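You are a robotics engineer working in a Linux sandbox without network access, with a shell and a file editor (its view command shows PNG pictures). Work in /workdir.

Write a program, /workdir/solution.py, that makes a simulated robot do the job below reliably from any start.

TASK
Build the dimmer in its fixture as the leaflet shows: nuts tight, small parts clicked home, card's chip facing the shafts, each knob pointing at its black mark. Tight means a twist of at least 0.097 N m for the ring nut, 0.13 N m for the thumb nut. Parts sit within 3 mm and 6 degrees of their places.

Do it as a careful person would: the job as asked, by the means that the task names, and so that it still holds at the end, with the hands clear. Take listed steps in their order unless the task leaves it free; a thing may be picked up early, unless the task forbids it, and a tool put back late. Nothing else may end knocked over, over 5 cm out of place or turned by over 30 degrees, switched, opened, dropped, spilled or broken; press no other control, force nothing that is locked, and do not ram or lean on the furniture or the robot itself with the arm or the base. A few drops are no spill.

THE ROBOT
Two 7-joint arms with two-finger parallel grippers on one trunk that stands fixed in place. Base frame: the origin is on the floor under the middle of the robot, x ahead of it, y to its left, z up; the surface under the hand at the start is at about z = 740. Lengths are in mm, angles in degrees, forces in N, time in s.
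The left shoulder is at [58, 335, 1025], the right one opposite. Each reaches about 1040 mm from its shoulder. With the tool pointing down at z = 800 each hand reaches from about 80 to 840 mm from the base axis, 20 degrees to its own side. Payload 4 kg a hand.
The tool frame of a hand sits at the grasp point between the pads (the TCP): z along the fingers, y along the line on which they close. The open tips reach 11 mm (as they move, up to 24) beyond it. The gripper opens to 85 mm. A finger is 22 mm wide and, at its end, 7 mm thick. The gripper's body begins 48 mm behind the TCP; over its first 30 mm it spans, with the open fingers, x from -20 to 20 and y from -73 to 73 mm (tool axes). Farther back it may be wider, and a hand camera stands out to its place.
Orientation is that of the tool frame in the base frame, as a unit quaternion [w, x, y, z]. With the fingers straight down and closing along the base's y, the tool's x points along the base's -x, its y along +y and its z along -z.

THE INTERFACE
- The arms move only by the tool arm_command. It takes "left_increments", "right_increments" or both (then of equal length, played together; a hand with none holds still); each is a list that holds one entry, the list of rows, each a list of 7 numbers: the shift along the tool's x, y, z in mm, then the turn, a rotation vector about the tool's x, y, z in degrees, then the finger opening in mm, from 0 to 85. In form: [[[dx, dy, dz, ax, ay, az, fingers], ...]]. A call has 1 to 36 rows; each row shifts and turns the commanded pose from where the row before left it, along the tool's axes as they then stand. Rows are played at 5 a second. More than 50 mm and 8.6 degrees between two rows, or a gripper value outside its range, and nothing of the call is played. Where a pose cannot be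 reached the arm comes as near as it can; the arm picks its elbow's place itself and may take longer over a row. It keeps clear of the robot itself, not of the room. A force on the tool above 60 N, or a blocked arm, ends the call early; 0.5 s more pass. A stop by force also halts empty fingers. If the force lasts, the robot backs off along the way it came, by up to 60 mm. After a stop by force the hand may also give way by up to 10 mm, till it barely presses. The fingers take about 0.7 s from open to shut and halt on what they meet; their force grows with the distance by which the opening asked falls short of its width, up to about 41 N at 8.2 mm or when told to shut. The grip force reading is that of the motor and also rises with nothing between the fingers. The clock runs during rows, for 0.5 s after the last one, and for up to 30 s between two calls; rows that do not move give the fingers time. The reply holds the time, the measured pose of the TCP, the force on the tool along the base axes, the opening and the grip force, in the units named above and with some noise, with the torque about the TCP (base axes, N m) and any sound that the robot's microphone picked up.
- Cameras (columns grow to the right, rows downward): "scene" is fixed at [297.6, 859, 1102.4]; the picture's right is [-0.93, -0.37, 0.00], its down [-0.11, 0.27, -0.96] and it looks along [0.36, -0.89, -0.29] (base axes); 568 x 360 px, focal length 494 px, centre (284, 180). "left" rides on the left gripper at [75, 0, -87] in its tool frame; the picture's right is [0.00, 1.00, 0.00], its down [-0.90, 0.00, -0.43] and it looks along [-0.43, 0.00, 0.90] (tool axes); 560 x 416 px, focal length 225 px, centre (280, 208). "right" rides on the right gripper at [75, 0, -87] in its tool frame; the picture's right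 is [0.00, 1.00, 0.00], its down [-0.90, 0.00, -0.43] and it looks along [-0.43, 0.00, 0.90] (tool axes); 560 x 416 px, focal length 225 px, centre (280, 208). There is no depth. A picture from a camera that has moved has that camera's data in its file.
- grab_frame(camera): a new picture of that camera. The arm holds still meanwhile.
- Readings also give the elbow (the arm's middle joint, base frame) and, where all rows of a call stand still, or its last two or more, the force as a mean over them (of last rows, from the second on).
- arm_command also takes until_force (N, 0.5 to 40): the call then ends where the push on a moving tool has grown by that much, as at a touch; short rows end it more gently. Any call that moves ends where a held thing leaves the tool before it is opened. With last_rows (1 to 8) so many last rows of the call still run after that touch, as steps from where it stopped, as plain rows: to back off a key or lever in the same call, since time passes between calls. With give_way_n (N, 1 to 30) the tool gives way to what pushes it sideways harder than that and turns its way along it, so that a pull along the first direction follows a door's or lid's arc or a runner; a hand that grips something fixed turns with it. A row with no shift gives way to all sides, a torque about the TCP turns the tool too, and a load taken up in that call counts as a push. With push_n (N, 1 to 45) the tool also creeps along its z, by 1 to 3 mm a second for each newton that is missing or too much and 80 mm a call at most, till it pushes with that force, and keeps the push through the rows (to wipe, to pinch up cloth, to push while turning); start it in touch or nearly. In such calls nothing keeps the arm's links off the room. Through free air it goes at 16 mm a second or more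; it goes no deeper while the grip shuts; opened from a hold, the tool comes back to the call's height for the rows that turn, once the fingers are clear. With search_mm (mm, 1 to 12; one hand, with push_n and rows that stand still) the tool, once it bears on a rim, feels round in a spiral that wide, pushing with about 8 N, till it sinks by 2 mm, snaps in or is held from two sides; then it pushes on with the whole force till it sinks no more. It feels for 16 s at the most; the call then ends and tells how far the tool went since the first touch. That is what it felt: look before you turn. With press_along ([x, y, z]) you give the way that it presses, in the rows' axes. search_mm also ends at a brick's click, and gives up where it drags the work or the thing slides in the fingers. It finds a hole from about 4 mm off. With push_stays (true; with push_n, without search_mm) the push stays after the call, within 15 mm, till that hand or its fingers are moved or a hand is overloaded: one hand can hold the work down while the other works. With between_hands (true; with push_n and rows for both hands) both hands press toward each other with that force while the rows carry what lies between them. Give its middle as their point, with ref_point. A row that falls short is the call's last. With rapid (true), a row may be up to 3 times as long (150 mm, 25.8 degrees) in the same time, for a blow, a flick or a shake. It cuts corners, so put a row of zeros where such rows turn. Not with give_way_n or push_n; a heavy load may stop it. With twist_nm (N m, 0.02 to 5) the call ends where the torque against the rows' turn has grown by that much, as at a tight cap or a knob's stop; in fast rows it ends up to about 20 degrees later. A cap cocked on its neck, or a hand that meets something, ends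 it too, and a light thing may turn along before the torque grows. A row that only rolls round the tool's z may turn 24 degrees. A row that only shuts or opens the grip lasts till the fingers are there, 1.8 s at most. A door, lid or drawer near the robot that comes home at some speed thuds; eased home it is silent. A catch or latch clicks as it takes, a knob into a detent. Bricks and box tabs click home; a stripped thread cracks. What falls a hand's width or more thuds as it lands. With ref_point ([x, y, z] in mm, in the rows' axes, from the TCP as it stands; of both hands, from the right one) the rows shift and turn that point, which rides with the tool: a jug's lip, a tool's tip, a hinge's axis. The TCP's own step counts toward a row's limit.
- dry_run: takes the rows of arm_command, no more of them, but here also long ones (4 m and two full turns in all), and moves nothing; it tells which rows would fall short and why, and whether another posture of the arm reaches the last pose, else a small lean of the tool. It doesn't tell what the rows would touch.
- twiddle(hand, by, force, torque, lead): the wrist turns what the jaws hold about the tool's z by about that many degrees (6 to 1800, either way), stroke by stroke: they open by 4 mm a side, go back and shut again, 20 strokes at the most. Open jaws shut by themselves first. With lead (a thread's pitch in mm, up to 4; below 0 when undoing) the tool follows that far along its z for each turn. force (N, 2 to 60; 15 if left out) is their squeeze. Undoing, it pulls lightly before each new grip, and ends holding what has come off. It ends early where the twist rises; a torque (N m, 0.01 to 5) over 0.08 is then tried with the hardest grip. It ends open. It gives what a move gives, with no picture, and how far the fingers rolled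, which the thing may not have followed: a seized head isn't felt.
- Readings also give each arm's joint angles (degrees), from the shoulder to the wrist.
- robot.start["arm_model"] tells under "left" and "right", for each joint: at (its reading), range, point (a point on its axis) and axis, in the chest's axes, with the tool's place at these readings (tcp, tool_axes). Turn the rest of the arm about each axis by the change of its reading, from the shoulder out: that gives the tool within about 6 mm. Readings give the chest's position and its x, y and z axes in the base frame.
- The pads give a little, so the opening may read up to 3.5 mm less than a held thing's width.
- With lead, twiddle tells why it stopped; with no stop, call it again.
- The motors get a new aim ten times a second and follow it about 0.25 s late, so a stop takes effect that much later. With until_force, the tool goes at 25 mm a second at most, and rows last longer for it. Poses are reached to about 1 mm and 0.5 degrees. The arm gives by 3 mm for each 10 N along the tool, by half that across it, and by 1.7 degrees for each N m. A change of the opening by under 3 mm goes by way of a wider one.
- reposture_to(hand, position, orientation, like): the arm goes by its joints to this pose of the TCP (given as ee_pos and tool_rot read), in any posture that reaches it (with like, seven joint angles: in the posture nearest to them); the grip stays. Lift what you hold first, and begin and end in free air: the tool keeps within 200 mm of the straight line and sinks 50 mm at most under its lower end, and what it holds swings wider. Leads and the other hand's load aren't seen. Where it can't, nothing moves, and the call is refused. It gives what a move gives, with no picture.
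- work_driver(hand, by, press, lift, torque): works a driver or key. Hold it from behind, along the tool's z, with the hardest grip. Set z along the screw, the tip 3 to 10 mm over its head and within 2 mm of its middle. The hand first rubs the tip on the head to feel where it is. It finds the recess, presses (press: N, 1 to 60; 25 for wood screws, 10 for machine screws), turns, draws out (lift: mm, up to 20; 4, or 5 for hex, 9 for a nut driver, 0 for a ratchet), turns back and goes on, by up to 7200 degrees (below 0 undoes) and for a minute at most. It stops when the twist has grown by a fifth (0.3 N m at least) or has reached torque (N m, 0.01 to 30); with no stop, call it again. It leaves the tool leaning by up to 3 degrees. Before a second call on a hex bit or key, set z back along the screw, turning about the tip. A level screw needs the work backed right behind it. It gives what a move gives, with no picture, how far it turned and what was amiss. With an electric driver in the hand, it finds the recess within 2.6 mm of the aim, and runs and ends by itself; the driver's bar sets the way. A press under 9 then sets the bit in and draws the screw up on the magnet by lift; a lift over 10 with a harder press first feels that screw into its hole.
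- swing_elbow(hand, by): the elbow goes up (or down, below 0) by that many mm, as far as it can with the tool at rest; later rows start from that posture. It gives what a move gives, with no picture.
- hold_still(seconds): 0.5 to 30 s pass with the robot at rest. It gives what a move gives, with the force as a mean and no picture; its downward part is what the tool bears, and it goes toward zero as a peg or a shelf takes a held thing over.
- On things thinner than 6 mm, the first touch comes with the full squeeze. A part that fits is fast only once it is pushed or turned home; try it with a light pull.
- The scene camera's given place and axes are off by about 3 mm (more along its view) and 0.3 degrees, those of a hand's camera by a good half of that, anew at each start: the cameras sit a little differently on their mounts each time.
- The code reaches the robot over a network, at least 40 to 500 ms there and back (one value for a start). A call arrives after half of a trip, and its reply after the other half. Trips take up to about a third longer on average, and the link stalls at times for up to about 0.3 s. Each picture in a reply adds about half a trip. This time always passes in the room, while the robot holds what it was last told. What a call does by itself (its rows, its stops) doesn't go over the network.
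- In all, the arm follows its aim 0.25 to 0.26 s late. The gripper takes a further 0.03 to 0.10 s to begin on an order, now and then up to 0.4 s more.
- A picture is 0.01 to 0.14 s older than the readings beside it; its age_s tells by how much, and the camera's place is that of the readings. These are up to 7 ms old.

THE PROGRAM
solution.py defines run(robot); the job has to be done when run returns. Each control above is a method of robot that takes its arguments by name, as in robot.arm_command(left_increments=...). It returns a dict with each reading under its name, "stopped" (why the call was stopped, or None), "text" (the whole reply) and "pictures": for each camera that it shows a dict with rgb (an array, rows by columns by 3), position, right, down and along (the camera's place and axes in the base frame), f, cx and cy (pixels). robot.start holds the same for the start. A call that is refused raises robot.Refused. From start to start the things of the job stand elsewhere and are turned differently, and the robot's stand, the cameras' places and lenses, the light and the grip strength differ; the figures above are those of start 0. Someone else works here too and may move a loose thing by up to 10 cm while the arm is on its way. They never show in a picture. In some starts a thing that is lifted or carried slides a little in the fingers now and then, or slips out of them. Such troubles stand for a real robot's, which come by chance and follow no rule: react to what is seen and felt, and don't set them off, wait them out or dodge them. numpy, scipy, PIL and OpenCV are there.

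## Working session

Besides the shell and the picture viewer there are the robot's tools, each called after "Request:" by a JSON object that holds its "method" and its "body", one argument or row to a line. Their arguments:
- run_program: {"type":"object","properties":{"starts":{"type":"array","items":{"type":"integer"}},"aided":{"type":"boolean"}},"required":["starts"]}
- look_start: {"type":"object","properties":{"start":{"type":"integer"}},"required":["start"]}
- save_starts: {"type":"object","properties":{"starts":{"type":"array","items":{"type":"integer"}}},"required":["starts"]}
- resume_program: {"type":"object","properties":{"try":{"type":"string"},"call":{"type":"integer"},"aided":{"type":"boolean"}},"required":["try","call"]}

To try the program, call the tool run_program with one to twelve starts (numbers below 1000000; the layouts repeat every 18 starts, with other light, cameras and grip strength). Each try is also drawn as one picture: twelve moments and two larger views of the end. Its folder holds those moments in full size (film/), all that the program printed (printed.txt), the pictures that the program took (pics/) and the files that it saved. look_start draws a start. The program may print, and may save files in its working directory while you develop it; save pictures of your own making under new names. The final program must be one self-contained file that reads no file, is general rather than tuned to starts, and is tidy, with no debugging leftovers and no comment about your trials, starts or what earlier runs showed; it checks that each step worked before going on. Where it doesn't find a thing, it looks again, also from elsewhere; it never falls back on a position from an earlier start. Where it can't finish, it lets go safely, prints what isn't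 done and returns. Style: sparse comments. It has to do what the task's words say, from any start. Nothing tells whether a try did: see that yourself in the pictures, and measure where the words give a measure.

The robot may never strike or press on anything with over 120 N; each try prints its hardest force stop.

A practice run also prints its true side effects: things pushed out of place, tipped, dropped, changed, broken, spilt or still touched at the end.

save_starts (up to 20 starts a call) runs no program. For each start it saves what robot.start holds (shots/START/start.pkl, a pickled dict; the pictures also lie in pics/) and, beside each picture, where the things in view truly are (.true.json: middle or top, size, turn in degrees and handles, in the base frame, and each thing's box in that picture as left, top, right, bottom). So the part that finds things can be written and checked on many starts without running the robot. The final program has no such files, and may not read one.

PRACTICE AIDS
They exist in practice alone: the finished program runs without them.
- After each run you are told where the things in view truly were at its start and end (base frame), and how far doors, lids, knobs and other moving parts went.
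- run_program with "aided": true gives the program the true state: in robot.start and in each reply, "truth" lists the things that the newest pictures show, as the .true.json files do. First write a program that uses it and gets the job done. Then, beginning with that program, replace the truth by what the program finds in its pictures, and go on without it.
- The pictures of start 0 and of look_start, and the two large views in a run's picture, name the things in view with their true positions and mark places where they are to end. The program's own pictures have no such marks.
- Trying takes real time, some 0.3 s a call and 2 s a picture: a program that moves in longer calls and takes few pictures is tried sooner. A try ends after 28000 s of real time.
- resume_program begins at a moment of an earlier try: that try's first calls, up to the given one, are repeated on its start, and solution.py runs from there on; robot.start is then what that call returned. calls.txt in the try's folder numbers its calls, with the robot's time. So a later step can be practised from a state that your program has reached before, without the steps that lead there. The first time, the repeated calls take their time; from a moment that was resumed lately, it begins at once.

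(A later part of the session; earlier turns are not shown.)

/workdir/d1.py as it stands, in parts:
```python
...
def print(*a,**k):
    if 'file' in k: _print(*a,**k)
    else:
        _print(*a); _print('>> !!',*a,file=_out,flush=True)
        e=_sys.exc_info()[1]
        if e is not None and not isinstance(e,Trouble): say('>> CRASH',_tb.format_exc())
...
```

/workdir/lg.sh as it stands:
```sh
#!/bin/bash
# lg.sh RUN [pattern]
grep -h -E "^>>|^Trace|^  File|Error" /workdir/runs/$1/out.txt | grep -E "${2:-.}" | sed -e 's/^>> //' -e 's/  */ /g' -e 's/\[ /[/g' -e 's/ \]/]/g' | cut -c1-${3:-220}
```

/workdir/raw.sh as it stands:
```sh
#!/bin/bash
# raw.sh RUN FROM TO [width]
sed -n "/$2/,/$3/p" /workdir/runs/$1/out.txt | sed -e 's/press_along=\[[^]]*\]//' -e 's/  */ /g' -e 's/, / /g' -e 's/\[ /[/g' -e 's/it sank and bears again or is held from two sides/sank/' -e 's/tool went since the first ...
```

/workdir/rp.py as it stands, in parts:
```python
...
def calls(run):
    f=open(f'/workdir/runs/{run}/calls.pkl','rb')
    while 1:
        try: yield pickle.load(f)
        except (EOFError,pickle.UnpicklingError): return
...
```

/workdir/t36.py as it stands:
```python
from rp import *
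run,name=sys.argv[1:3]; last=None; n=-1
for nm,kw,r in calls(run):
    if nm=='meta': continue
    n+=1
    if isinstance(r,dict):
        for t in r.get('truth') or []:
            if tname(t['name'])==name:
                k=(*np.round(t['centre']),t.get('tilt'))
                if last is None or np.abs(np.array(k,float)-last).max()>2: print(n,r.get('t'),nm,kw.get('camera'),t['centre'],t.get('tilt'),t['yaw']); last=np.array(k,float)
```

```bash
cd /workdir && for s in 1 2 3 4 6 8 10 16; do echo "$s: $(./lg.sh 020_start$s 'insert ring|insert left|insert right|screwed' 200 | sed -e 's/insert.*False \[/[/' -e 's/screwed.* / /' -e 's/\] [0-9]*s/]/' | awk '{printf "%s ", $NF}')"; done; ./lg.sh 020_start4 '!!|fallen|HANDOVER|STOP|====|insert|CRASH|hover|put_down|screwed|grasp|inhand' 170 | sed -n '/==== right thumb/,$p'
```

```text
1: 4.08] 2532.0 4.62] 2419.0 5.27] 2168.0 5.25] 2142.0 5.53] 2168.0 5.72] 2205.0 
2: 4.12] 2257.0 3.39] 2570.0 4.77] 2229.0 5.33] 2158.0 5.17] 2192.0 5.25] 2152.0 
3: 4.41] 2233.0 2.05] 2303.0 2.84] 2148.0 2.82] 2182.0 4.76] 2148.0 4.67] 2174.0 
4: 4.21] 2663.0 4.49] 9192.0 5.44] 2184.0 5.57] 2159.0 5.11] 2918.0 
6: 4.99] 2183.0 4.78] 2168.0 5.77] 2157.0 6.07] 2158.0 6.07] 2168.0 6.51] 2167.0 
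8: 4.8] 2178.0 5.05] 2182.0 5.38] 2153.0 6.17] 2163.0 5.66] 2167.0 6.15] 2168.0 
10: 4.57] 2193.0 4.9] 2177.0 5.47] 2168.0 5.87] 2157.0 4.06] 2158.0 5.12] 2177.0 
16: 4.82] 2178.0 4.81] 2188.0 5.58] 2178.0 4.96] 2177.0 6.23] 2183.0 
==== right thumb nut t= 689.6 call 203 03:13:06 cpu=36
hover left thumb nut 1.0s [0.25 -0.33 -0. -0.] s=0.92 fall=0 TRUE d=[73.5 -216.1 44.4] yaw=0 tilt=0
grasp left thumb nut [616.47 306.08 739.55] w=18.2 g=25.7 yaw=150 stretch=508
inhand [0. 0. 0.] [0. 0. 0.] sup 0.76 41 
insert right thumb nut False [-0.45 -0.16 4.49] 16s
!! right thumb nut: the right thumb nut did not come tight
==== right thumb nut t= 1293.3 call 259 03:29:23 cpu=39
!! right thumb nut: the right thumb nut did not come tight
==== right thumb nut t= 1852.6 call 302 03:43:08 cpu=40
screwed right thumb nut 9192.0
==== ring nut of the red channel t= 1909.6 call 314 03:44:00 cpu=40
hover left ring nut 0.3s [0.1 0.09 -0. 0.] s=0.95 fall=0 TRUE d=[-0.5 -0.7 -0.1] yaw=0 tilt=0
grasp left ring nut [529.44 114.74 739.55] w=14.8 g=25.5 yaw=60 stretch=519
inhand [0. 0. 0.] [0. 0. 0.] sup 0.46 53 TRUE d=[-0.8 -1.1 0.4] yaw=0 tilt=1
insert ring nut of the red channel False [-0.08 -0.34 5.44] 13s
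screwed ring nut of the red channel 2184.0
==== ring nut of the yellow channel t= 2167.8 call 355 03:49:41 cpu=48
hover left ring nut 0.7s [-0.43 -0.01 0. -0.] s=0.95 fall=0 TRUE d=[-0.8 -0.5 -0.1] yaw=0 tilt=0
grasp left ring nut [689.71 222.47 739.55] w=14.7 g=26.1 yaw=75 stretch=641
inhand [0. 0. 0.] [0. 0. 0.] sup 0.61 51 TRUE d=[-0.6 -1.3 0.6] yaw=0 tilt=0
insert ring nut of the yellow channel False [-0.96 -0.48 5.57] 15s
screwed ring nut of the yellow channel 2159.0
==== ring nut of the green channel t= 2405.6 call 389 03:54:35 cpu=50
hover left ring nut 0.4s [0.06 -0.08 0. -0.] s=0.93 fall=0 TRUE d=[-0.4 -0.5 -0.1] yaw=0 tilt=0
grasp left ring nut [557.36 222.46 739.55] w=14.3 g=25.5 yaw=210 stretch=511
inhand [0. 0. 0.] [0. 0. 0.] sup 0.59 46 TRUE d=[-0.6 -0.5 1.2] yaw=0 tilt=1
insert ring nut of the green channel False [-0.78 -0.59 5.11] 15s
screwed ring nut of the green channel 2918.0
==== ring nut of the blue channel t= 2768.0 call 442 04:02:15 cpu=53
hover left ring nut 0.3s [0.11 -0.06 0. -0.] s=0.94 fall=0 TRUE d=[-0.5 -0.1 -0.1] yaw=0 tilt=0
grasp left ring nut [562.42 273.13 739.55] w=14.7 g=25.5 yaw=150 stretch=482
inhand [0. 0. 0.] [0. 0. 0.] sup 0.72 50 TRUE d=[0.1 0.2 0.1] yaw=0 tilt=1
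!! ring nut of the blue channel: the ring nut of the blue channel slid over its thread: it is upside down
put_down left ring nut [570.41 -10.06 748.55 0. 180. 0.]
==== ring nut of the blue channel t= 2834.6 call 465 04:03:43 cpu=55
fallen ring nut 7s ["('ring nut', 570, -10, 100) TRUE d=[-0.2 0.5 -0.1] yaw=0 tilt=0"]
hover right ring nut 7.3s [0.73 -0.32 0. 168.92] s=1.00 fall=2 TRUE d=[-0.2 0.5 -0.1] yaw=0 tilt=0
grasp right ring nut [570.17 -10.53 748.55] w=14.4 g=25.6 yaw=180 stretch=673
HANDOVER [560. -10.06 863.6 -63.73 63.73 72.67]
grasp left ring nut [560.16 -10.3 863.34] w=15.1 g=25.7 yaw=165 stretch=513
put_down left ring nut [570.33 49.94 739.55 0. 0. 0.]
fallen ring nut 5s ["('ring nut', 570, 48, 98) TRUE d=[-0.7 0. -0.1] yaw=0 tilt=180"]
hover right ring nut 5.7s [0.32 -0.97 -0. -0.28] s=0.99 fall=0 TRUE d=[-0.7 0. -0.1] yaw=0 tilt=180
grasp right ring nut [570.65 48.97 739.55] w=14.6 g=26.1 yaw=300 stretch=638
inhand [0. 0. 0.] [0. 0. 0.] sup 0.64 53 TRUE d=[0.3 1.2 0.6] yaw=0 tilt=179
!! ring nut of the blue channel: the ring nut of the blue channel slid over its thread: it is upside down
put_down right ring nut [570.38 -50. 748.55 -68.88 166.3 0.]
==== ring nut of the blue channel t= 3004.6 call 530 04:06:27 cpu=78
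fallen ring nut 6s ["('ring nut', 569, -49, 90) TRUE d=[-0.7 0.7 -0.1] yaw=0 tilt=180"]
hover right ring nut 6.2s [0.51 -0.4 0. 147.54] s=0.91 fall=2 TRUE d=[-0.8 0.7 -0.1] yaw=0 tilt=180
!! ring nut of the blue channel: the fingers closed to 0.2 mm on the ring nut
==== ring nut of the blue channel t= 3065.1 call 553 04:07:35 cpu=90
fallen ring nut 6s ["('ring nut', 569, -50, 96)"]
hover right ring nut 6.8s [0.67 -0.27 0. 168.86] s=0.97 fall=2
!! ring nut of the blue channel: the fingers closed to 0.1 mm on the ring nut
==== ring nut of the blue channel t= 3127.6 call 576 04:08:45 cpu=104
fallen ring nut 5s ["('ring nut', 569, -50, 97) TRUE d=[-0.1 0.7 -0.1] yaw=0 tilt=180"]
hover right ring nut 6.1s [0.6 -0.16 0. -157.55] s=0.97 fall=2 TRUE d=[-0.2 0.7 -0.1] yaw=0 tilt=180
!! ring nut of the blue channel: the fingers closed to 0.2 mm on the ring nut
==== ring nut of the blue channel t= 3187.7 call 598 04:09:39 cpu=116
fallen ring nut 6s ["('ring nut', 569, -51, 98) TRUE d=[-0.2 0.4 -0.1] yaw=0 tilt=180"]
hover right ring nut 6.2s [0.46 -0.21 0. -13.73] s=0.99 fall=2 TRUE d=[-0.1 0.5 -0.1] yaw=0 tilt=180
!! ring nut of the blue channel: the fingers closed to 0.2 mm on the ring nut
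!! gave up on the ring nut of the blue channel; not done: ring nut of the blue channel, red lens, yellow lens, green lens, blue lens, red knob, yellow knob, green knob, b
```

```bash
cd /workdir && ./raw.sh 020_start4 '>> insert left thumb' '>> screwed left' 260; ./raw.sh 020_start4 '>> insert right thumb' '>> screwed right' 260 | grep -E "twi|!!" 
```

```text
>> insert left thumb nut False [-0.18 -0.2 4.21] 13s
 #168 arm l2 t=378.4 [690.7 90.6 817.4] F[-0.2 -0.4 0.1] w21.7 g0.0
 #169 arm l8 t=380.6 [690.8 90.7 862.5] F[0.1 0.0 0.7] w21.7 g0.0
 #170 arm l9 t=383.1 [689.8 90.6 857.7] F[0.1 0.4 -0.5] w26.8 g0.0
 #171 arm l12 uf=5 t=386.1 [690.3 90.6 818.0] F[0.6 0.0 0.2] w26.8 g0.1
 #172 arm l2 t=387.3 [690.5 90.6 817.8] F[0.0 0.2 2.4] w17.8 g25.9
 #173 arm l2 t=388.4 [690.5 90.6 817.7] F[-0.4 0.3 0.0] w26.7 g0.0
 #174 twi hand=left by=900 lead=0.8 torque=0.18705555555555556 t=448.5 [689.5 89.4 816.4] F[0.6 -0.7 0.6] w27.6 g0.0 | fingers rolled: 900.0 | strokes: 6
 #175 arm l27 uf=5 t=454.5 [690.2 89.7 817.3] F[1.0 0.0 0.1] w26.6 g0.0
 #176 arm l4 uf=5 t=455.9 [688.8 89.5 816.6] F[0.2 -0.2 0.2] w26.6 g0.1
 #177 arm l4 uf=5 t=457.2 [690.1 89.9 815.3] F[0.0 -0.8 0.1] w26.6 g0.0
 #178 twi hand=left by=900 lead=0.8 torque=0.18705555555555556 t=517.3 [690.6 90.2 814.5] F[0.4 0.0 -0.4] w27.5 g0.0 | fingers rolled: 900.0 | strokes: 6
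 #179 arm l28 uf=5 t=523.5 [690.5 90.3 815.2] F[0.0 0.4 0.3] w26.7 g0.1
 #180 arm l4 uf=5 t=524.9 [690.3 90.4 813.6] F[0.2 0.3 0.5] w26.7 g0.0
 #181 twi hand=left by=900 lead=0.8 torque=0.18705555555555556 t=563.8 [690.4 89.7 813.7] F[0.1 -1.0 -0.1] w27.8 g0.1 STOP the twist at the wrist rose to the torque asked for | fingers rolled: 394.0 | strokes: 5 | stopped: the twist at the wrist rose to the to
 #182 arm l26 uf=5 t=569.5 [690.1 89.6 814.0] F[0.8 -0.4 0.0] w26.4 g0.0
 #183 arm l4 uf=5 t=570.9 [690.9 90.0 813.8] F[0.2 -0.1 -0.5] w26.4 g0.0
 #184 arm l4 uf=5 t=572.2 [691.0 90.2 813.9] F[0.7 0.6 -0.5] w26.4 g0.1
 #185 twi hand=left by=60 lead=0.8 torque=0.18705555555555556 t=586.5 [690.5 90.1 813.7] F[0.1 0.6 -1.1] w28.1 g0.0 | fingers rolled: 60.0 | strokes: 2
 #186 arm l12 uf=5 t=589.5 [691.1 90.3 813.9] F[0.5 -0.1 -0.1] w27.0 g0.1
 #187 arm l4 uf=5 t=590.9 [691.1 90.3 813.9] F[-0.6 0.2 -0.7] w27.0 g0.1
 #188 arm l4 uf=5 t=592.2 [689.7 90.9 814.1] F[-1.1 0.0 0.1] w27.0 g0.0
 #189 twi hand=left by=900 lead=0.8 torque=0.18705555555555556 t=626.6 [689.8 90.4 814.6] F[-0.2 0.4 -0.4] w27.3 g0.0 STOP the twist at the wrist rose to the torque asked for | fingers rolled: 251.0 | strokes: 5 | stopped: the twist at the wrist rose to the to
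 #190 arm l15 uf=5 t=630.1 [690.0 89.5 814.3] F[-0.6 -0.1 -0.6] w26.7 g0.0
 #191 arm l4 uf=5 t=631.5 [689.6 90.8 814.6] F[-0.1 -0.5 0.0] w26.7 g0.0
 #192 arm l4 uf=5 t=632.9 [690.8 91.0 814.6] F[0.9 0.1 0.0] w26.7 g0.1
 #193 twi hand=left by=60 lead=0.8 torque=0.18705555555555556 t=646.7 [691.1 90.1 814.8] F[0.2 -0.2 0.8] w28.0 g0.0 | fingers rolled: 60.0 | strokes: 2
 #194 arm l12 uf=5 t=649.6 [689.8 90.8 813.5] F[-0.9 0.7 0.1] w26.7 g0.0
 #195 arm l4 uf=5 t=651.0 [689.8 91.2 813.4] F[-0.1 0.2 -0.8] w26.7 g0.0
 #196 arm l4 uf=5 t=652.4 [689.8 91.2 813.4] F[0.8 -0.2 -0.1] w26.7 g0.1
 #197 twi hand=left by=900 lead=0.8 torque=0.18705555555555556 t=666.4 [689.6 90.4 814.3] F[0.0 -0.1 0.2] w27.5 g0.1 STOP the twist at the wrist rose to the torque asked for | fingers rolled: 50.0 | strokes: 2 | stopped: the twist at the wrist rose to the torq
 #198 arm l11 uf=5 t=669.1 [690.6 90.0 814.6] F[-0.7 -0.1 0.2] w26.8 g0.1
 #199 arm l4 uf=5 t=670.5 [690.6 89.9 814.7] F[0.4 0.0 0.6] w26.8 g0.1
 #200 arm l4 uf=5 t=671.8 [690.4 90.3 814.1] F[-0.4 -0.3 -0.4] w26.8 g0.1
 #201 twi hand=left by=60 lead=0.8 torque=0.18705555555555556 t=686.5 [690.2 89.9 813.9] F[0.2 0.0 -0.5] w27.7 g0.1 STOP the twist at the wrist rose to the torque asked for | fingers rolled: 48.0 | strokes: 2 | stopped: the twist at the wrist rose to the torqu
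 #202 arm l2 t=687.5 [690.2 89.9 813.9] F[-0.7 -0.3 -0.1] w32.8 g0.0
 #203 arm l8 t=689.6 [690.2 89.0 858.1] F[-0.5 -0.2 0.1] w32.8 g0.0
>> screwed left thumb nut 2663.0
 #225 twi hand=right by=900 lead=0.8 torque=0.1892222222222222 t=800.2 [690.1 -110.3 815.1] F[-1.2 0.0 -0.6] w27.9 g0.0 | fingers rolled: 900.0 | strokes: 6
 #229 twi hand=right by=900 lead=0.8 torque=0.1892222222222222 t=870.5 [690.2 -109.6 812.9] F[0.5 0.1 0.2] w28.2 g0.0 | fingers rolled: 900.0 | strokes: 6
 #233 twi hand=right by=900 lead=0.8 torque=0.1892222222222222 t=946.9 [689.3 -110.3 813.0] F[-0.1 -0.9 0.2] w27.7 g0.1 | fingers rolled: 633.0 | strokes: 8
 #237 twi hand=right by=900 lead=0.8 torque=0.1892222222222222 t=1029.8 [689.8 -110.8 811.6] F[0.4 -0.4 -0.1] w27.5 g0.1 STOP the twist at the wrist rose to the torque asked for | fingers rolled: 546.0 | strokes: 10 | stopped: the twist at the wrist rose to th
 #239 twi hand=right by=60 lead=0.8 torque=0.1892222222222222 t=1046.2 [689.7 -110.6 812.4] F[0.9 0.6 -0.8] w27.6 g0.1 | fingers rolled: 60.0 | strokes: 2
 #241 twi hand=right by=900 lead=0.8 torque=0.1892222222222222 t=1110.0 [689.8 -110.3 811.9] F[0.8 0.9 0.0] w27.7 g0.1 | fingers rolled: 610.0 | strokes: 7
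 #246 twi hand=right by=900 lead=0.8 torque=0.1892222222222222 t=1158.2 [689.5 -110.1 812.9] F[-0.3 -0.3 -0.5] w27.9 g0.1 STOP the twist at the wrist rose to the torque asked for | fingers rolled: 263.0 | strokes: 5 | stopped: the twist at the wrist rose to th
 #248 twi hand=right by=60 lead=0.8 torque=0.1892222222222222 t=1168.7 [689.9 -111.3 812.8] F[-0.1 -0.6 0.0] w27.9 g0.1 | fingers rolled: 60.0 | strokes: 1
 #252 twi hand=right by=900 lead=0.8 torque=0.1892222222222222 t=1238.7 [689.3 -109.9 812.5] F[0.0 0.6 0.3] w27.4 g0.0 | fingers rolled: 431.0 | strokes: 9
 #257 twi hand=right by=900 lead=0.8 torque=0.1892222222222222 t=1290.2 [690.3 -110.2 812.0] F[0.4 -0.2 0.1] w26.7 g0.1 STOP the twist at the wrist rose to the torque asked for | fingers rolled: 320.0 | strokes: 6 | stopped: the twist at the wrist rose to the 
>> !! right thumb nut: the right thumb nut did not come tight
 #265 twi hand=right by=900 lead=0.8 torque=0.1877777777777778 t=1339.0 [690.3 -110.6 812.9] F[-0.6 -0.1 -0.4] w27.6 g0.1 STOP the twist at the wrist rose to the torque asked for | fingers rolled: 387.0 | strokes: 4 | stopped: the twist at the wrist rose to th
 #269 twi hand=right by=60 lead=0.8 torque=0.1877777777777778 t=1354.6 [689.8 -110.8 812.2] F[-0.2 0.0 -1.3] w27.6 g0.1 | fingers rolled: 60.0 | strokes: 1
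 #272 twi hand=right by=900 lead=0.8 torque=0.1877777777777778 t=1400.9 [690.0 -110.6 813.8] F[-0.1 -0.5 -0.1] w27.7 g0.0 STOP the twist at the wrist rose to the torque asked for | fingers rolled: 320.0 | strokes: 6 | stopped: the twist at the wrist rose to th
 #276 twi hand=right by=60 lead=0.8 torque=0.1877777777777778 t=1423.6 [689.8 -110.4 813.6] F[-0.1 -0.2 0.2] w27.7 g0.2 | fingers rolled: 60.0 | strokes: 3
 #278 twi hand=right by=900 lead=0.8 torque=0.1877777777777778 t=1488.4 [688.5 -111.9 812.4] F[-0.2 0.5 -0.6] w26.8 g0.0 | fingers rolled: 790.0 | strokes: 5
 #283 twi hand=right by=900 lead=0.8 torque=0.1877777777777778 t=1561.4 [690.1 -111.0 812.5] F[0.9 -0.6 -0.4] w27.4 g0.1 | fingers rolled: 488.0 | strokes: 8
 #287 twi hand=right by=900 lead=0.8 torque=0.1877777777777778 t=1635.2 [689.1 -109.9 812.8] F[0.6 1.1 0.3] w26.7 g0.1 | fingers rolled: 791.0 | strokes: 6
 #292 twi hand=right by=900 lead=0.8 torque=0.1877777777777778 t=1709.1 [689.6 -110.2 813.3] F[0.3 0.1 0.6] w27.9 g0.1 | fingers rolled: 488.0 | strokes: 8
 #296 twi hand=right by=900 lead=0.8 torque=0.1877777777777778 t=1779.7 [689.7 -110.8 811.9] F[-0.9 0.4 -0.6] w27.6 g0.1 | fingers rolled: 488.0 | strokes: 8
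 #300 twi hand=right by=900 lead=0.8 torque=0.1877777777777778 t=1849.5 [690.0 -110.8 812.8] F[-0.5 -0.5 -0.6] w27.7 g0.1 | fingers rolled: 488.0 | strokes: 8
>> !! right thumb nut: the right thumb nut did not come tight
 #308 twi hand=right by=900 lead=0.8 torque=0.18705555555555556 t=1888.4 [690.7 -110.5 812.5] F[-0.1 0.5 -0.2] w27.6 g0.1 STOP the twist at the wrist rose to the torque asked for | fingers rolled: 98.0 | strokes: 4 | stopped: the twist at the wrist rose to the
 #312 twi hand=right by=60 lead=0.8 torque=0.18705555555555556 t=1906.3 [690.0 -110.9 813.5] F[-0.2 -0.3 0.4] w27.6 g0.0 STOP the twist at the wrist rose to the torque asked for | fingers rolled: 11.0 | strokes: 2 | stopped: the twist at the wrist rose to the 
```

```bash
cd /workdir && cat tw.py; ./raw.sh 020_start4 '>> grasp left ring nut .562' '>> !!' 200; ./raw.sh 020_start3 '>> ==== right thumb' '>> insert' 200 | tail -7
```

```text
from rp import *
for s in sys.argv[1:]:
    print('---',s); o=''; pos=None
    for name,kw,r in calls(s):
        if name=='twiddle' and isinstance(r,dict):
            h=kw['hand']; p=np.array(r[h+'_ee_pos'])
            if pos is None or np.linalg.norm(p[:2]-pos[:2])>15: o+=f"\n {h[0]} tq{kw.get('torque')}:"
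            pos=p; st=r['stopped'] or ''
            o+=f" {r['fingers rolled']:.0f}{'T' if 'torque asked' in st else '' if not st else '['+st[:70]+']'}"
    print(o[1:])
>> grasp left ring nut [562.42 273.13 739.55] w=14.7 g=25.5 yaw=150 stretch=482
 #449 arm l3 t=2785.1 [560.1 275.2 778.4] F[0.2 -0.2 -0.4] w14.7 g25.9
 #450 arm l28 t=2791.4 [677.3 -68.3 848.6] F[0.7 0.4 0.7] w14.7 g25.8
 #451 arm l4 uf=5 t=2792.8 [678.3 -67.9 846.0] F[-0.5 0.0 0.0] w14.7 g26.2
 #452 arm l4 uf=5 t=2794.1 [678.2 -67.9 844.9] F[0.2 0.5 -1.0] w14.7 g26.3
 #453 pic51
>> inhand [0. 0. 0.] [0. 0. 0.] sup 0.72 50 TRUE d=[0.1 0.2 0.1] yaw=0 tilt=1
 #454 arm l6 t=2796.0 [678.3 -67.8 838.7] F[-0.4 -0.3 0.6] w14.7 g26.6
 #455 arm l4 t=2797.4 [678.4 -67.7 838.7] F[-0.5 -0.3 0.2] w14.7 g25.7
 #456 arm l21 uf=4 t=2801.2 [679.2 -68.9 819.4] F[-0.8 0.6 1.6] w14.7 g25.4 STOP row 16: force [line]
 #457 arm l3 push_n=9 search_mm=2.5 t=2818.4 [678.5 -69.3 812.2] F[6.8 -5.7 5.9] w14.4 g25.9 | the left  [-1.1 -0.2 -6.9]
>> !! ring nut of the blue channel: the ring nut of the blue channel slid over its thread: it is upside down
>> inhand [0. 0. 0.] [0. 0. 0.] sup 0.56 41 
 #181 arm l5 t=580.5 [735.5 -108.1 830.7] F[0.3 -0.1 -0.1] w17.5 g23.1
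 #182 arm l4 t=581.9 [735.4 -108.1 830.6] F[-0.8 -0.7 -0.5] w17.5 g24.0
 #183 arm l4 t=583.3 [735.1 -107.3 830.5] F[-1.3 0.3 0.0] w17.5 g23.2
 #184 arm l13 uf=4 t=585.5 [735.2 -107.5 822.8] F[0.7 1.0 -0.3] w17.5 g23.9 STOP row 8: force [line]
 #185 arm l3 push_n=9 search_mm=2.5 t=603.0 [734.4 -107.6 816.1] F[7.7 -0.3 5.4] w17.2 g23.8 | the left  [-0.4 0.0 -2.1]
>> insert right thumb nut False [-0.15 -0.61 2.05] 32s
```

```bash
cd /workdir && cat > tw.py <<'E'
from rp import *
for s in sys.argv[1:]:
    o='--- '+s; pos=None; g=0; y0=None
    for name,kw,r in calls(s):
        if name=='arm_command' and isinstance(r,dict): g=max(r['left_grasp_force'],r['right_grasp_force'],0) if max(r['left_grasp_force'],r['right_grasp_force'])>10 else g
        if name=='twiddle' and isinstance(r,dict):
            h=kw['hand']; p=np.array(r[h+'_ee_pos'])
            if pos is None or np.linalg.norm(p[:2]-pos[:2])>15: o+=f"\n {h[0]} g{g} tq{kw.get('torque'):.3f}:"
            pos=p; st=r['stopped'] or ''
            t=[t for t in r.get('truth') or [] if 'nut' in t['name'] and np.linalg.norm(p[:2]-t['centre'][:2])<12]
            o+=f" {r['fingers rolled']:.0f}{'T' if 'torque asked' in st else '' if not st else '['+st[:70]+']'}"+(f"({t[0]['yaw']:.0f})" if t else '')
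    print(o)
E
python tw.py 020_start{1,2,3,4,16,6,7} | cut -c1-330; python tw.py 016_start{1,2,3,4,16} | cut -c1-200
```

```text
--- 020_start1
 l g22.6 tq0.163: 900(-52) 900(128) 376T(110) 60(108) 274T(104) 22T(104)
 r g23.0 tq0.166: 900 900 556 45T 18T
 l g22.3 tq0.121: 900(9) 900(-173) 366T(179) 2T(178)
 l g22.8 tq0.123: 900(36) 900(-147) 340T(-151) 2T(-151)
 l g23.3 tq0.126: 900(87) 900(-92) 366T(-105) 2T(-105)
 l g22.4 tq0.121: 900(-47) 900(137) 382T(121) 23T(121)
--- 020_start2
 l g21.1 tq0.163: 900 900 366T 60 2T 29T
 r g21.1 tq0.163: 900(-44) 900(136) 376T(112) 60(112) 332T(108) 2T(108)
 l g20.6 tq0.121: 900(16) 900(-163) 366T(-175) 60(-177) 2T(-177) 1T(-177)
 l g20.9 tq0.121: 900(90) 900(-91) 356T(-97) 2T(-99)
 l g21.0 tq0.121: 900(95) 900(-86) 390T(-96) 2T(-97)
 r g20.6 tq0.121: 900(142) 900(-38) 350T(-49) 2T(-49)
--- 020_start3
 l g23.7 tq0.171: 900 900 431T 2T
 r g23.9 tq0.173: 900 900 372T 60 49T 22T
 l g23.9 tq0.129: 900(97) 900(-82) 346T(-94) 2T(-98)
 l g23.8 tq0.128: 900(95) 900(-85) 371T(-97) 11T(-98)
 r g23.5 tq0.127: 900(175) 900(-6) 346T(-7) 2T(-9)
 r g24.2 tq0.130: 900(64) 900(-115) 372T(-126) 2T(-126)
--- 020_start4
 l g25.9 tq0.187: 900 900 394T 60 251T 60 50T 48T
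 r g26.2 tq0.189: 900 900 633 546T 60 610 263T 60 431 320T 387T 60 320T 60 790 488 791 488 488 488 98T 11T
 l g25.9 tq0.140: 900(-159) 900(22) 382T(9) 2T(8)
 l g25.6 tq0.138: 900(104) 900(-77) 357T(-85) 2T(-87)
 r g25.9 tq0.140: 900(-74) 900(111) 382T(91) 60(91) 262T(89) 60(88) 262T(87) 60(86) 30T(86) 2T(86)
--- 020_start16
 l g23.7 tq0.171: 900(-122) 900(62) 376T(30) 2T(30)
 r g23.7 tq0.171: 900 900 386T 2T
 l g23.4 tq0.126: 900(-109) 900(72) 376T(59) 2T(58)
 l g24.2 tq0.130: 900(-4) 900(176) 366T(167) 11T(166)
 l g23.7 tq0.128: 900(-129) 900(51) 366T(37) 17T(36)
--- 020_start6
 l g44.6 tq0.195: 900(123) 900(-56) 381T(-82) 2T(-88)
 r g45.0 tq0.195: 900(-165) 900(16) 366T(-9) 2T(-17)
 l g45.0 tq0.146: 900(-22) 900(157) 356T(141) 1T(146)
 r g44.6 tq0.146: 900(100) 900(-80) 356T(-92) 2T(-98)
 r g44.7 tq0.146: 900(66) 900(-114) 366T(-125) 2T(-130)
 r g45.3 tq0.146: 900(55) 900(-126) 365T(-142) 2T(-136)
--- 020_start7
 l g38.9 tq0.195: 900(72) 900(-108) 375T(-139) 2T(-143)
 l g38.9 tq0.146: 900(-60) 900(120) 350T(109) 2T(107)
--- 016_start1
 l g22.7 tq0.200: 900(-52) 900(128) 557T(106) 272T(103) 448T(100) 272T(99)
 r g22.8 tq0.200: 900 900 376T 900 452T
 l g23.2 tq0.150: 900(10) 900(-173) 428T(176) 39T(176) 608(171) 470T(169) 604(166)
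 l g22.5 tq0.150: 900(38) 900(-145) 367T(-152) 29T(-152)
 r g23.3 tq0.150: 900(86) 900(-92) 400T(-109) 509T(-113) 262T(-115) 499T(-118) 471T(-120)
 r g23.0 tq0.150: 900(-42) 900(143) 442T(118) 59T(118) 541T(114) 29T(114)
--- 016_start2
 l g21.7 tq0.200: 900 900 390T 790 552
 r g20.5 tq0.200: 900(-44) 900(137) 509[it turns too hard, or the strokes slip, at about 0.19 N m](108) 545T(103) 800(99)
 l g21.0 tq0.150: 900(16) 900(-163) 360T(-175) 291T(-179) 790(176) 263T(175) 30T(174)
 r g20.7 tq0.150: 900(88) 900(-92) 366T(-99) 29T(-99)
 r g20.7 tq0.150: 900(98) 900(-82) 452T(-96) 272T(-97) 30T(-98) 498(-101) 289T(-103) 30T(-103)
 r g21.3 tq0.150: 900(143) 900(-38) 401T(-106) 39T(-107) 39T(-107) 40T(-108) 302T(-110) 39T(-110) 482T(-113) 272T(-115)
--- 016_start3
--- 016_start4
--- 016_start16
 l g23.9 tq0.200: 900(-121) 900(62) 800(25) 568(20) 800(16)
 r g23.6 tq0.200: 900(-24) 900(164) 443T(130) 39T(129) 278T(126) 595(122) 746T(117)
 r g23.6 tq0.150: 900(-178) 900(3) 515T(-14) 400T(-18) 801(-22) 289T(-23)
 r g23.6 tq0.150: 900(-109) 900(71) 410T(59) 261T(56) 453T(54) 39T(53) 509(51) 12T(51)
 r g23.7 tq0.150: 900(-3) 900(177) 375T(164) 498(160) 628T(156) 741(153) 50T(153)
 r g24.2 tq0.150: 900(-129) 900(52) 360T(34) 342T(31) 380T(28) 522T(26) 631(23)
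```

```bash
cd /workdir && ./lg.sh 020_start16 '!!|HANDOVER|STOP|====|insert|CRASH|hover|put_down|grasp' 130 | sed -n '/==== ring/,$p' | sed 's/ring nut of the//g' | grep -v "^====" | awk 'NR<9 || NR>18'; ./raw.sh 020_start16 '>> ==== ring' '>> !!' 200 | head -14 | tail -6;  ./raw.sh 020_start10 '>> ==== ring nut of the yellow' '>> !!' 200 | head -14 | tail -6
```

```text
hover left ring nut 0.4s [0.34 -0.62 0. -0.] s=0.95 fall=0 TRUE d=[-0.2 -0.2 -0.3] yaw=0 tilt=0
grasp left ring nut [499.13 41.2 739.8] w=14.9 g=23.7 yaw=60 stretch=528
!!  red channel: the ring nut slipped in the fingers or out of them
hover left ring nut 6.6s [0.55 -0.35 -0. -177.57] s=0.99 fall=0 TRUE d=[0.4 -0.2 -0.3] yaw=0 tilt=180
grasp left ring nut [468.72 12.23 739.8] w=14.7 g=23.6 yaw=60 stretch=520
!!  red channel: the  red channel slid over its thread: it is upside down
put_down left ring nut [469.41 -60.03 748.8 0. 180. 0.]
hover left ring nut 5.6s [0.25 -0.35 0. -163.32] s=1.00 fall=0 TRUE d=[0.6 0.2 -0.3] yaw=0 tilt=0
hover left ring nut 7.6s [-0.66 -0.63 0. 9.07] s=0.99 fall=2 TRUE d=[0.6 0.6 -0.3] yaw=0 tilt=180
!!  blue channel: the fingers closed to 0.0 mm on the ring nut
hover left ring nut 7.4s [-0.48 -0.52 0. -174.78] s=1.00 fall=2 TRUE d=[-0.2 0.7 -0.3] yaw=0 tilt=180
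!!  blue channel: the fingers closed to 0.0 mm on the ring nut
hover left ring nut 9.4s [-0.24 -0.89 0. 171.36] s=1.00 fall=2 TRUE d=[0.5 0.2 -0.3] yaw=0 tilt=180
!!  blue channel: the fingers closed to 0.2 mm on the ring nut
hover right ring nut 6.1s [0.17 -0.21 -0. -151.72] s=0.99 fall=2 TRUE d=[0.5 0.3 -0.3] yaw=0 tilt=180
grasp right ring nut [471.46 -63.24 748.8] w=14.6 g=23.9 yaw=270 stretch=454
HANDOVER [480. -60.03 916.81 -82.5 0. 0.]
!!  blue channel: the fingers closed to 0.0 mm on the ring nut
put_down right ring nut [469.41 -60.03 748.8 0. 180. 0.]
!!  blue channel: the ring nut slipped in the fingers or out of them
!! gave up on the  blue channel; not done:  blue channel, red lens, yellow lens, green lens, blue le
 #192 arm l4 uf=5 t=818.2 [499.8 42.0 766.1] F[-0.5 0.7 -1.0] w23.6 g0.1
 #193 arm l2 t=819.9 [498.8 41.3 766.3] F[0.5 -0.2 0.0] w14.9 g23.7
>> grasp left ring nut [499.13 41.2 739.8 ] w=14.9 g=23.7 yaw=60 stretch=528
 #194 arm l3 t=821.4 [499.0 41.8 777.9] F[0.1 0.7 -0.2] w14.9 g23.4
 #195 arm l14 t=824.8 [578.6 -1.2 846.6] F[-0.7 0.1 -0.1] w0.0 g19.3 STOP row 13: the held thing left the tool [meas]
>> !! ring nut of the red channel: the ring nut slipped in the fingers or out of them
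 #233 arm l2 t=1091.9 [532.5 121.6 766.4] F[0.7 0.4 -0.2] w14.4 g39.5
>> grasp left ring nut [532.17 121.25 739.66] w=14.4 g=39.5 yaw=45 stretch=519
 #234 arm l3 t=1093.5 [532.3 120.9 778.9] F[-0.5 0.5 -0.6] w14.4 g39.2
 #235 arm l18 t=1096.1 [571.5 57.5 843.9] F[-0.4 -0.2 1.3] w0.2 g31.5 STOP row 9: the held thing left the tool [meas]
>> !! ring nut of the yellow channel: the ring nut slipped in the fingers or out of them
>> ==== ring nut of the yellow channel t= 1100.0 call 237 03:22:53 cpu=30
```

```bash
cd /workdir && ./raw.sh 020_start7 '>> ==== red knob' '>> ==== yellow knob' 200 | grep -v "pic[0-9]*$" | sed -n '14,60p'; python t36.py 020_start7 'thumb nut' | tail -8;  python t36.py 020_start7 'cover' | tail -8
```

```text
 #191 arm l6 t=754.9 [630.3 101.2 843.3] F[0.4 -0.1 -0.3] w20.5 g39.1
 #192 arm l14 uf=4 t=757.1 [629.5 100.3 837.5] F[-0.6 -0.9 -0.4] w20.5 g39.0 STOP row 8: force [line]
 #193 arm l3 push_n=15 search_mm=2.5 t=759.8 [629.4 100.1 825.6] F[0.3 -0.3 0.7] w20.5 g38.7 STOP row 3: sank [meas] | the left  [-0.3 -0.2 -0.8] | heard: snap
>> insert red knob True [-0.48 -1.08 -0.33] 12s
 #194 arm l2 t=761.0 [629.4 100.2 825.5] F[-0.2 0.1 -0.1] w25.5 g0.0
 #195 arm l8 t=763.2 [629.3 100.3 870.8] F[0.0 0.1 -0.3] w25.5 g0.1
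>> shows True TRUE d=[-0.9 -0.7 -0.4] yaw=-8 tilt=0
 #197 arm l6 t=765.7 [607.9 110.1 865.3] F[-0.4 -0.2 0.2] w85.3 g0.0
 #199 arm l11 t=769.2 [630.5 100.9 867.4] F[0.1 0.0 0.4] w29.7 g0.0
 #200 arm l9 uf=6 t=771.6 [630.7 100.7 840.9] F[-0.7 -0.3 0.9] w29.7 g0.0
 #201 arm l7 uf=5 t=773.5 [631.6 101.0 825.7] F[-0.3 -0.7 0.4] w29.7 g0.1
 #202 arm l2 t=774.7 [631.9 100.8 825.9] F[0.8 0.2 0.5] w21.0 g38.9
>> grasp left red knob [630.95 100.69 795.36] w=21.0 g=38.9 yaw=202 stretch=625
 #203 arm l13 uf=25 t=777.9 [631.2 101.1 852.0] F[-0.1 0.1 0.0] w21.0 g38.8 | heard: pop
 #204 arm l6 t=779.6 [631.5 101.6 851.3] F[-1.2 0.1 -0.8] w21.0 g38.9
 #205 arm l4 uf=5 t=781.0 [631.7 101.6 849.3] F[0.4 -0.2 -0.9] w21.0 g38.9
>> inhand [0. 0. 0.] [0. 0. 0.] sup 0.36 46 TRUE d=[-1.4 -0.9 -0.7] yaw=-1 tilt=1
 #207 arm l6 t=782.9 [631.6 101.6 843.3] F[-0.3 0.6 0.0] w21.0 g38.6
 #208 arm l4 t=784.3 [631.7 101.6 843.6] F[-0.4 -0.2 -0.4] w21.0 g38.8
 #209 arm l4 t=785.7 [631.4 101.2 842.6] F[0.3 0.3 0.4] w21.0 g39.0
 #210 arm l13 uf=4 t=789.1 [631.4 100.8 826.2] F[0.7 -0.2 -0.5] w21.0 g39.1 STOP row 13: force [line] | heard: snap
>> insert red knob True [-0.4 -0.36 0.3 ] 11s
 #211 arm l2 t=790.7 [631.4 100.8 826.3] F[-0.3 0.7 0.3] w25.9 g0.1
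 #212 arm l8 t=792.8 [631.4 100.3 870.9] F[0.3 0.4 -0.7] w25.9 g0.0
>> !! red knob: the red knob was -7 degrees off its mark
>> ==== red knob t= 792.8 call 212 03:15:58 cpu=23
>> shows True TRUE d=[-0.9 -0.7 -0.4] yaw=-1 tilt=0
 #214 arm l12 t=796.6 [607.5 109.9 864.9] F[-0.2 0.1 -0.4] w85.2 g0.1
>> aimed TRUE d=[-0.9 -0.7 -0.4] yaw=-1 tilt=0
>> ==== yellow knob t= 796.6 call 215 03:16:03 cpu=24
322 1165.0 arm_command None [496.0, 319.0, 746.0] 0 -53.0
322 1165.0 arm_command None [590.0, -21.0, 795.0] 4 90.0
323 None grab_frame left [496.0, 319.0, 746.0] 0 -53.0
323 None grab_frame left [590.0, -21.0, 795.0] 4 90.0
324 None grab_frame right [496.0, 319.0, 746.0] 0 -53.0
327 None grab_frame right [590.0, -21.0, 795.0] 4 90.0
328 1185.4 arm_command None [496.0, 319.0, 746.0] 0 -53.0
328 1185.4 arm_command None [590.0, -21.0, 795.0] 4 90.0
263 922.7 arm_command None [635.0, 40.0, 785.0] 1 -102.0
266 928.0 arm_command None [635.0, 39.0, 775.0] 1 -102.0
267 945.2 arm_command None [635.0, 35.0, 775.0] 0 -105.0
268 946.5 arm_command None [634.0, 34.0, 786.0] 0 -105.0
271 950.6 arm_command None [634.0, 34.0, 790.0] 0 -105.0
272 956.6 arm_command None [512.0, 39.0, 768.0] 4 144.0
277 964.0 arm_command None [510.0, 39.0, 772.0] 3 143.0
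278 965.0 arm_command None [512.0, 39.0, 768.0] 4 143.0
```

```bash
cd /workdir && ./raw.sh 020_start7 '>> ==== yellow knob t= 796' '#268' 190 | grep -v "pic[0-9]*$" | sed -n '8,70p' | cut -c1-170; python t36.py 020_start7 'yellow knob' | sed -n '/^22[0-9]/,$p' | head -24
```

```text
 #225 arm l10 uf=6 t=826.1 [751.9 361.4 785.8] F[0.2 -0.2 0.4] w29.1 g0.0
 #226 arm l7 uf=5 t=828.1 [751.5 360.7 770.6] F[0.0 -0.3 0.9] w29.1 g0.1
 #227 arm l2 t=829.4 [751.5 360.8 770.6] F[0.0 -0.1 -0.4] w20.9 g39.2
>> grasp left yellow knob [751.78 361.34 740.12] w=20.9 g=39.2 yaw=273 stretch=695
 #228 arm l3 t=830.6 [752.5 360.9 782.1] F[0.3 0.2 0.8] w20.9 g38.7
 #229 arm l29 t=837.0 [630.7 60.9 856.6] F[0.6 0.0 -0.4] w20.9 g38.8
 #230 arm l5 uf=5 t=838.6 [630.2 61.4 849.0] F[-0.3 0.0 -0.9] w20.9 g38.7
>> inhand [0. 0. 0.] [0. 0. 0.] sup 0.61 46 TRUE d=[0.1 -0.3 0.5] yaw=11 tilt=0
 #232 arm l6 t=840.5 [630.2 60.9 842.4] F[-0.1 -0.1 -0.2] w20.9 g38.9
 #233 arm l13 uf=4 t=842.3 [629.4 59.8 837.5] F[-0.3 0.3 0.4] w20.9 g39.0 STOP row 6: force [line]
 #234 arm l3 push_n=15 search_mm=2.5 t=845.2 [629.6 59.6 825.5] F[1.4 -0.2 1.1] w20.9 g38.7 STOP row 3: sank [meas] | the left  [-0.2 -0.1 -0.7] | heard: snap
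>> insert yellow knob True [-0.58 -1.25 -0.3 ] 15s
 #235 arm l2 t=846.7 [629.6 59.6 825.5] F[0.0 0.7 0.4] w25.5 g0.1
 #236 arm l8 t=848.9 [629.9 59.8 870.2] F[0.4 0.1 -0.4] w26.1 g0.1
>> shows True TRUE d=[-0.6 -0.7 -0.3] yaw=11 tilt=0
 #238 arm l6 t=851.3 [607.0 70.8 865.2] F[0.6 0.0 0.3] w84.8 g0.0
 #240 arm l14 t=855.6 [630.4 61.0 868.0] F[0.1 -0.2 0.6] w29.6 g0.1
 #241 arm l9 uf=6 t=858.0 [631.3 60.8 841.5] F[-0.9 -0.2 -0.1] w29.6 g0.1
 #242 arm l7 uf=5 t=859.9 [631.2 61.9 826.6] F[-0.7 -0.1 1.0] w29.6 g0.0
 #243 arm l4 uf=5 t=861.3 [631.4 60.9 825.8] F[-0.2 0.1 -0.1] w29.6 g0.1
 #244 arm l2 t=862.5 [630.9 60.6 825.8] F[-1.0 -1.0 1.3] w20.8 g38.6
>> grasp left yellow knob [630.61 60.69 795.32] w=20.8 g=38.6 yaw=221 stretch=641
 #245 arm l13 uf=25 t=865.7 [631.0 60.7 851.2] F[0.5 0.1 -5.9] w20.8 g38.5
 #246 arm l6 t=867.4 [631.0 60.6 854.9] F[0.3 1.1 -5.9] w20.8 g39.4
 #247 arm l5 uf=5 t=869.0 [630.4 60.9 848.5] F[0.1 0.2 -6.3] w20.8 g38.4
>> inhand [0. 0. 0.] [0. 0. 0.] sup 0.54 46 TRUE d=[-0.6 0.1 0.1] yaw=-0 tilt=0
 #249 arm l5 t=870.8 [630.9 60.9 842.4] F[0.4 0.2 -6.3] w20.8 g38.5
 #250 arm l13 uf=4 t=873.4 [631.6 60.8 831.7] F[0.5 -0.6 -4.8] w20.8 g38.8 STOP row 11: force [line]
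 #251 arm l3 push_n=15 search_mm=2.5 t=890.6 [633.3 64.0 831.5] F[-2.1 -0.1 1.6] w20.8 g38.4 | the left  [1.8 3.1 0.0]
 #252 arm l4 t=892.1 [632.7 63.0 843.5] F[0.8 0.5 -6.2] w20.8 g38.6
 #253 arm l5 uf=5 t=893.7 [630.2 60.1 848.1] F[-0.1 0.5 -5.8] w20.8 g38.9
>> inhand [0. 0. 0.] [0. 0. 0.] sup 0.58 46 TRUE d=[-0.4 -0.3 0.4] yaw=-1 tilt=0
 #255 arm l5 t=895.5 [630.7 60.2 841.8] F[-0.1 0.8 -5.8] w20.8 g38.8
 #256 arm l4 t=896.9 [630.6 60.2 841.7] F[-0.5 -0.9 -5.8] w20.8 g39.1
 #257 arm l4 t=898.2 [630.6 60.2 841.7] F[0.3 0.0 -6.3] w20.8 g38.8
 #258 arm l13 uf=4 t=900.9 [630.9 60.0 831.6] F[-0.7 0.4 -5.0] w20.8 g38.4 STOP row 10: force [line]
 #259 arm l3 push_n=15 search_mm=4.0 t=918.0 [631.0 57.3 831.9] F[0.8 2.5 3.1] w20.8 g39.3 | the left  [-0.2 -2.5 0.0]
 #260 arm l4 t=919.4 [629.7 57.6 842.5] F[-0.3 0.0 -5.8] w20.8 g38.9
 #261 arm l5 uf=5 t=921.0 [629.8 60.8 847.8] F[0.8 -1.5 -5.7] w20.8 g39.1
>> inhand [0. 0. 0.] [0. 0. 0.] sup 0.59 46 TRUE d=[-0.6 0.2 -0.5] yaw=-1 tilt=1
 #263 arm l5 t=922.7 [630.0 60.9 842.4] F[-0.5 0.5 -5.8] w20.8 g39.2
 #264 arm l4 t=924.1 [630.0 60.9 842.5] F[0.3 0.1 -6.4] w20.8 g38.7
 #265 arm l4 t=925.4 [630.0 60.9 842.5] F[0.4 -0.2 -5.7] w20.8 g38.9
 #266 arm l13 uf=4 t=928.0 [629.7 60.6 832.1] F[-0.3 -0.8 -5.2] w20.8 g39.0 STOP row 10: force [line]
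 #267 arm l3 push_n=15 search_mm=5.5 t=945.2 [631.2 56.7 831.9] F[1.9 1.6 2.6] w20.8 g38.3 | the left  [1.6 -4.2 -0.1]
 #268 arm l4 t=946.5 [630.5 55.8 842.3] F[0.7 0.3 -6.9] w20.8 g38.5
228 830.6 arm_command None [752.0, 362.0, 761.0] 0 32.0
229 837.0 arm_command None [632.0, 61.0, 835.0] 0 -79.0
230 838.6 arm_command None [631.0, 61.0, 827.0] 0 -79.0
232 840.5 arm_command None [631.0, 61.0, 821.0] 0 -79.0
233 842.3 arm_command None [630.0, 60.0, 816.0] 0 -79.0
234 845.2 arm_command None [630.0, 60.0, 804.0] 0 -79.0
245 865.7 arm_command None [630.0, 60.0, 830.0] 0 -79.0
246 867.4 arm_command None [630.0, 60.0, 833.0] 0 -91.0
247 869.0 arm_command None [630.0, 61.0, 827.0] 0 -91.0
249 870.8 arm_command None [630.0, 61.0, 821.0] 0 -91.0
250 873.4 arm_command None [631.0, 61.0, 810.0] 0 -91.0
251 890.6 arm_command None [633.0, 64.0, 810.0] 0 -91.0
252 892.1 arm_command None [632.0, 63.0, 822.0] 0 -91.0
253 893.7 arm_command None [630.0, 60.0, 827.0] 0 -91.0
255 895.5 arm_command None [630.0, 60.0, 820.0] 0 -91.0
258 900.9 arm_command None [630.0, 60.0, 810.0] 0 -91.0
259 918.0 arm_command None [630.0, 57.0, 810.0] 0 -91.0
260 919.4 arm_command None [629.0, 57.0, 821.0] 0 -91.0
261 921.0 arm_command None [629.0, 61.0, 826.0] 1 -91.0
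263 922.7 arm_command None [629.0, 61.0, 821.0] 1 -91.0
266 928.0 arm_command None [629.0, 60.0, 810.0] 0 -91.0
267 945.2 arm_command None [631.0, 56.0, 810.0] 0 -93.0
268 946.5 arm_command None [630.0, 55.0, 821.0] 0 -94.0
271 950.6 arm_command None [629.0, 55.0, 826.0] 0 -94.0
```

```bash
cd /workdir && for s in 0 9 13; do echo "--- $s"; ./lg.sh 020_start$s 'DROP|!!|HANDOVER|insert|CRASH|hover|put_down' 400 | sed -e 's/ring nut of the [a-z]* channel/ring/g' -e 's/hover \([lr]\)[a-z]* \([a-z ]*\) [0-9.]*s \[[^]]*\] s=\([0-9.]*\) fall=\([0-9]\).*tilt=/h\1 \3 f\4 t/' -e 's/HANDOVER.*/HO/' -e 's/put_down.*/PD/' -e 's/insert \(.*\) \(True\|False\).*/INS \1 \2\n/' -e 's/!!.*slipped in the fingers or out of them/slip/' -e 's/the fingers closed to/closed/' -e 's/ on the [a-z ]*$//' | tr '\n' '|' | sed 's/||/\n/g' | cut -c1-900; done
```

```text
--- 0
hl 0.70 f0 t0|INS board False
hr 0.94 f0 t0|DROP relay 30 40|slip|hr 0.98 f0 t0|INS relay True
hr 1.00 f0 t0|DROP card 0 30|slip|hr 0.95 f1 t90|PD|hr 0.96 f1 t90|HO|INS card True
hr 1.00 f0 t9|DROP fuse 0 25|slip|hr 0.92 f0 t86|INS fuse False
hr 0.79 f0 t0|PD|hr 0.82 f0 t0|INS cover False
hl 0.94 f0 t0|DROP thumb nut 40 60|slip|hover left thumb nut 6.5s [-0.31 -0.59 0. -171.02] s=0.98 fall=0|INS left thumb nut False
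hl 0.95 f0 t0|DROP ring nut 45 60|slip|hl 0.99 f0 t180|!! ring the ring slid over its thread: it is upside down|PD|hl 1.00 f0 t0|INS ring False
hr 0.91 f0 t0|DROP red lens 40 50|slip|hr 0.81 f2 t180|hr 0.93 f2 t180|!! red lens closed 0.0 mm|hr 0.88 f1 t90|hr 0.91 f1 t90|HO|PD|hl 0.95 f0 t0|INS red lens False
hl 0.88 f0 t0|INS yellow lens True
hl 0.91 f0 t0|DROP red knob 55 60|slip|hl 0.98 f1 t90|hl 0.98 f1 t90|HO|PD|hover left red knob 6.1s None|hover left red knob 6.8s None|hover left red knob 8.3s None|hover left red knob 6.1s None|hover left red knob 5.7s None|hover left red knob 6.1s None|hover left red knob 6.1s None|!! red knob the red knob could not be picked up|hover left red knob 5.8s None|hover left red knob 5.8s None|hover left red knob 6.6s None|hover left red knob 5.7s None|hover left red knob 5.8s None|hover left red knob 8.7s None|hover left red knob 8.7s None|hover left red knob 9.9s None|hover left red knob 7.0s None|!! red knob the red knob could not be picked up|hover left red knob 8.5s None|hover left red knob 6.6s None|hover left red knob 9.8s None|hover left red knob 6.5s None|hover right red knob 0.8s None|!! red knob no red knob was found|!! SKIPPED red knob|hl 0.86 f0 t0|INS yellow knob True
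--- 9
hl 0.70 f0 t0|INS board False
hl 0.95 f0 t0|DROP relay 30 60|slip|hr 1.42 f1 t90|hr 1.35 f1 t90|HO|PD|hl 1.00 f0 t0|INS relay True
hr 1.00 f0 t0|DROP card 30 40|slip|hr 1.13 f2 t90|HO|INS card True
hr 1.00 f0 t9|DROP fuse 15 30|slip|hr 0.93 f0 t117|INS fuse False
!! fuse the fuse is not in its place|hr 0.75 f0 t117|INS fuse False
hl 0.88 f0 t0|INS cover False
hover left thumb nut 0.8s [0.23 0.26 -0. 0.] s=0.88 fall=0|DROP thumb nut 45 70|slip|hl 0.88 f1 t53|hl 0.84 f1 t53|INS left thumb nut False
hl 1.00 f2 t0|!! ring closed 0.0 mm|hl 0.99 f2 t0|HO|PD|!! ring the left hand did not get to its place: stopped in row 17 (right hand): the held thing left the tool; the commanded pose is now the measured one|PD|slip|hl 0.99 f0 t0|INS ring False
hr 0.90 f0 t0|INS red lens True
hr 0.84 f0 t0|DROP blue lens 50 50|slip|hr 0.88 f1 t90|HO|PD|hr 0.58 f1 t90|hr 0.89 f1 t90|HO|PD|hr 0.88 f0 t0|INS blue lens True
hl 0.92 f0 t0|INS red knob True
hl 0.90 f0 t0|DROP blue knob 55 60|slip|hl 0.97 f1 t90|hl 0.95 f1 t90|HO|PD|hr 0.92 f0 t0|hr 0.92 f0 t0|INS blue knob True
--- 13
hl 0.70 f0 t0|INS board False
hr 0.94 f0 t0|DROP relay 45 50|slip|hr 1.30 f1 t90|hr 1.35 f1 t90|PD|hr 1.25 f1 t90|HO|slip|hl 1.19 f1 t90|hr 1.19 f1 t90|HO|PD|hl 1.00 f0 t0|INS relay True
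hr 1.00 f0 t0|DROP card 0 70|slip|hr 0.89 f1 t90|HO|slip|hr 1.13 f2 t97|!! card the fingers did not get round the card|hr 1.13 f2 t97|!! card the fingers did not get round the card|!! SKIPPED card|hr 1.00 f0 t9|DROP fuse 0 30|slip|!! fuse no fuse was found|hr 1.00 f0 t1|PD|hr 0.86 f0 t9|INS fuse False
hr 0.74 f0 t0|INS cover False
hl 0.86 f0 t0|!! left thumb nut closed 0.1 mm|hl 0.97 f0 t0|DROP thumb nut 55 70|slip|hl 0.84 f1 t53|INS left thumb nut False
!! ring the left hand did not get to its place: None|!! ring the left hand did not get to its place: None|!! ring the right hand did not get to its place: None|hl 1.00 f0 t0|DROP ring nut 40 90|slip|!! SKIPPED ring|!! red lens the left hand did not get to its place: None|hr 0.92 f0 t0|DROP red lens 55 70|slip|hr 0.73 f2 t146|hr 0.77 f2 t146|!! red lens closed 0.0 mm|hr 0.88 f2 t164|hr 0.89 f2 t164|!! red lens closed 0.0 mm|!! SKIPPED red lens|hr 0.89 f0 t0|INS green lens True
!! red knob the left hand did not get to its place: None|!! red knob the left hand did not get to its place: None|hl 0.94 f0 t0|!! red knob the fingers did not get round the red knob|hl 0.94 f0 t0|!! red knob the fingers did not get round the red knob|!! SKIPPED red knob|hl 0.87 f0 t0|!! green knob the left hand did not get to its place: None|PD|!! green knob the left hand did not get to its place: None|PD|!! green knob the left hand did not get to its place: None|!! green knob the left hand did not get to its place: None|!! SKIPPED green knob|
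```

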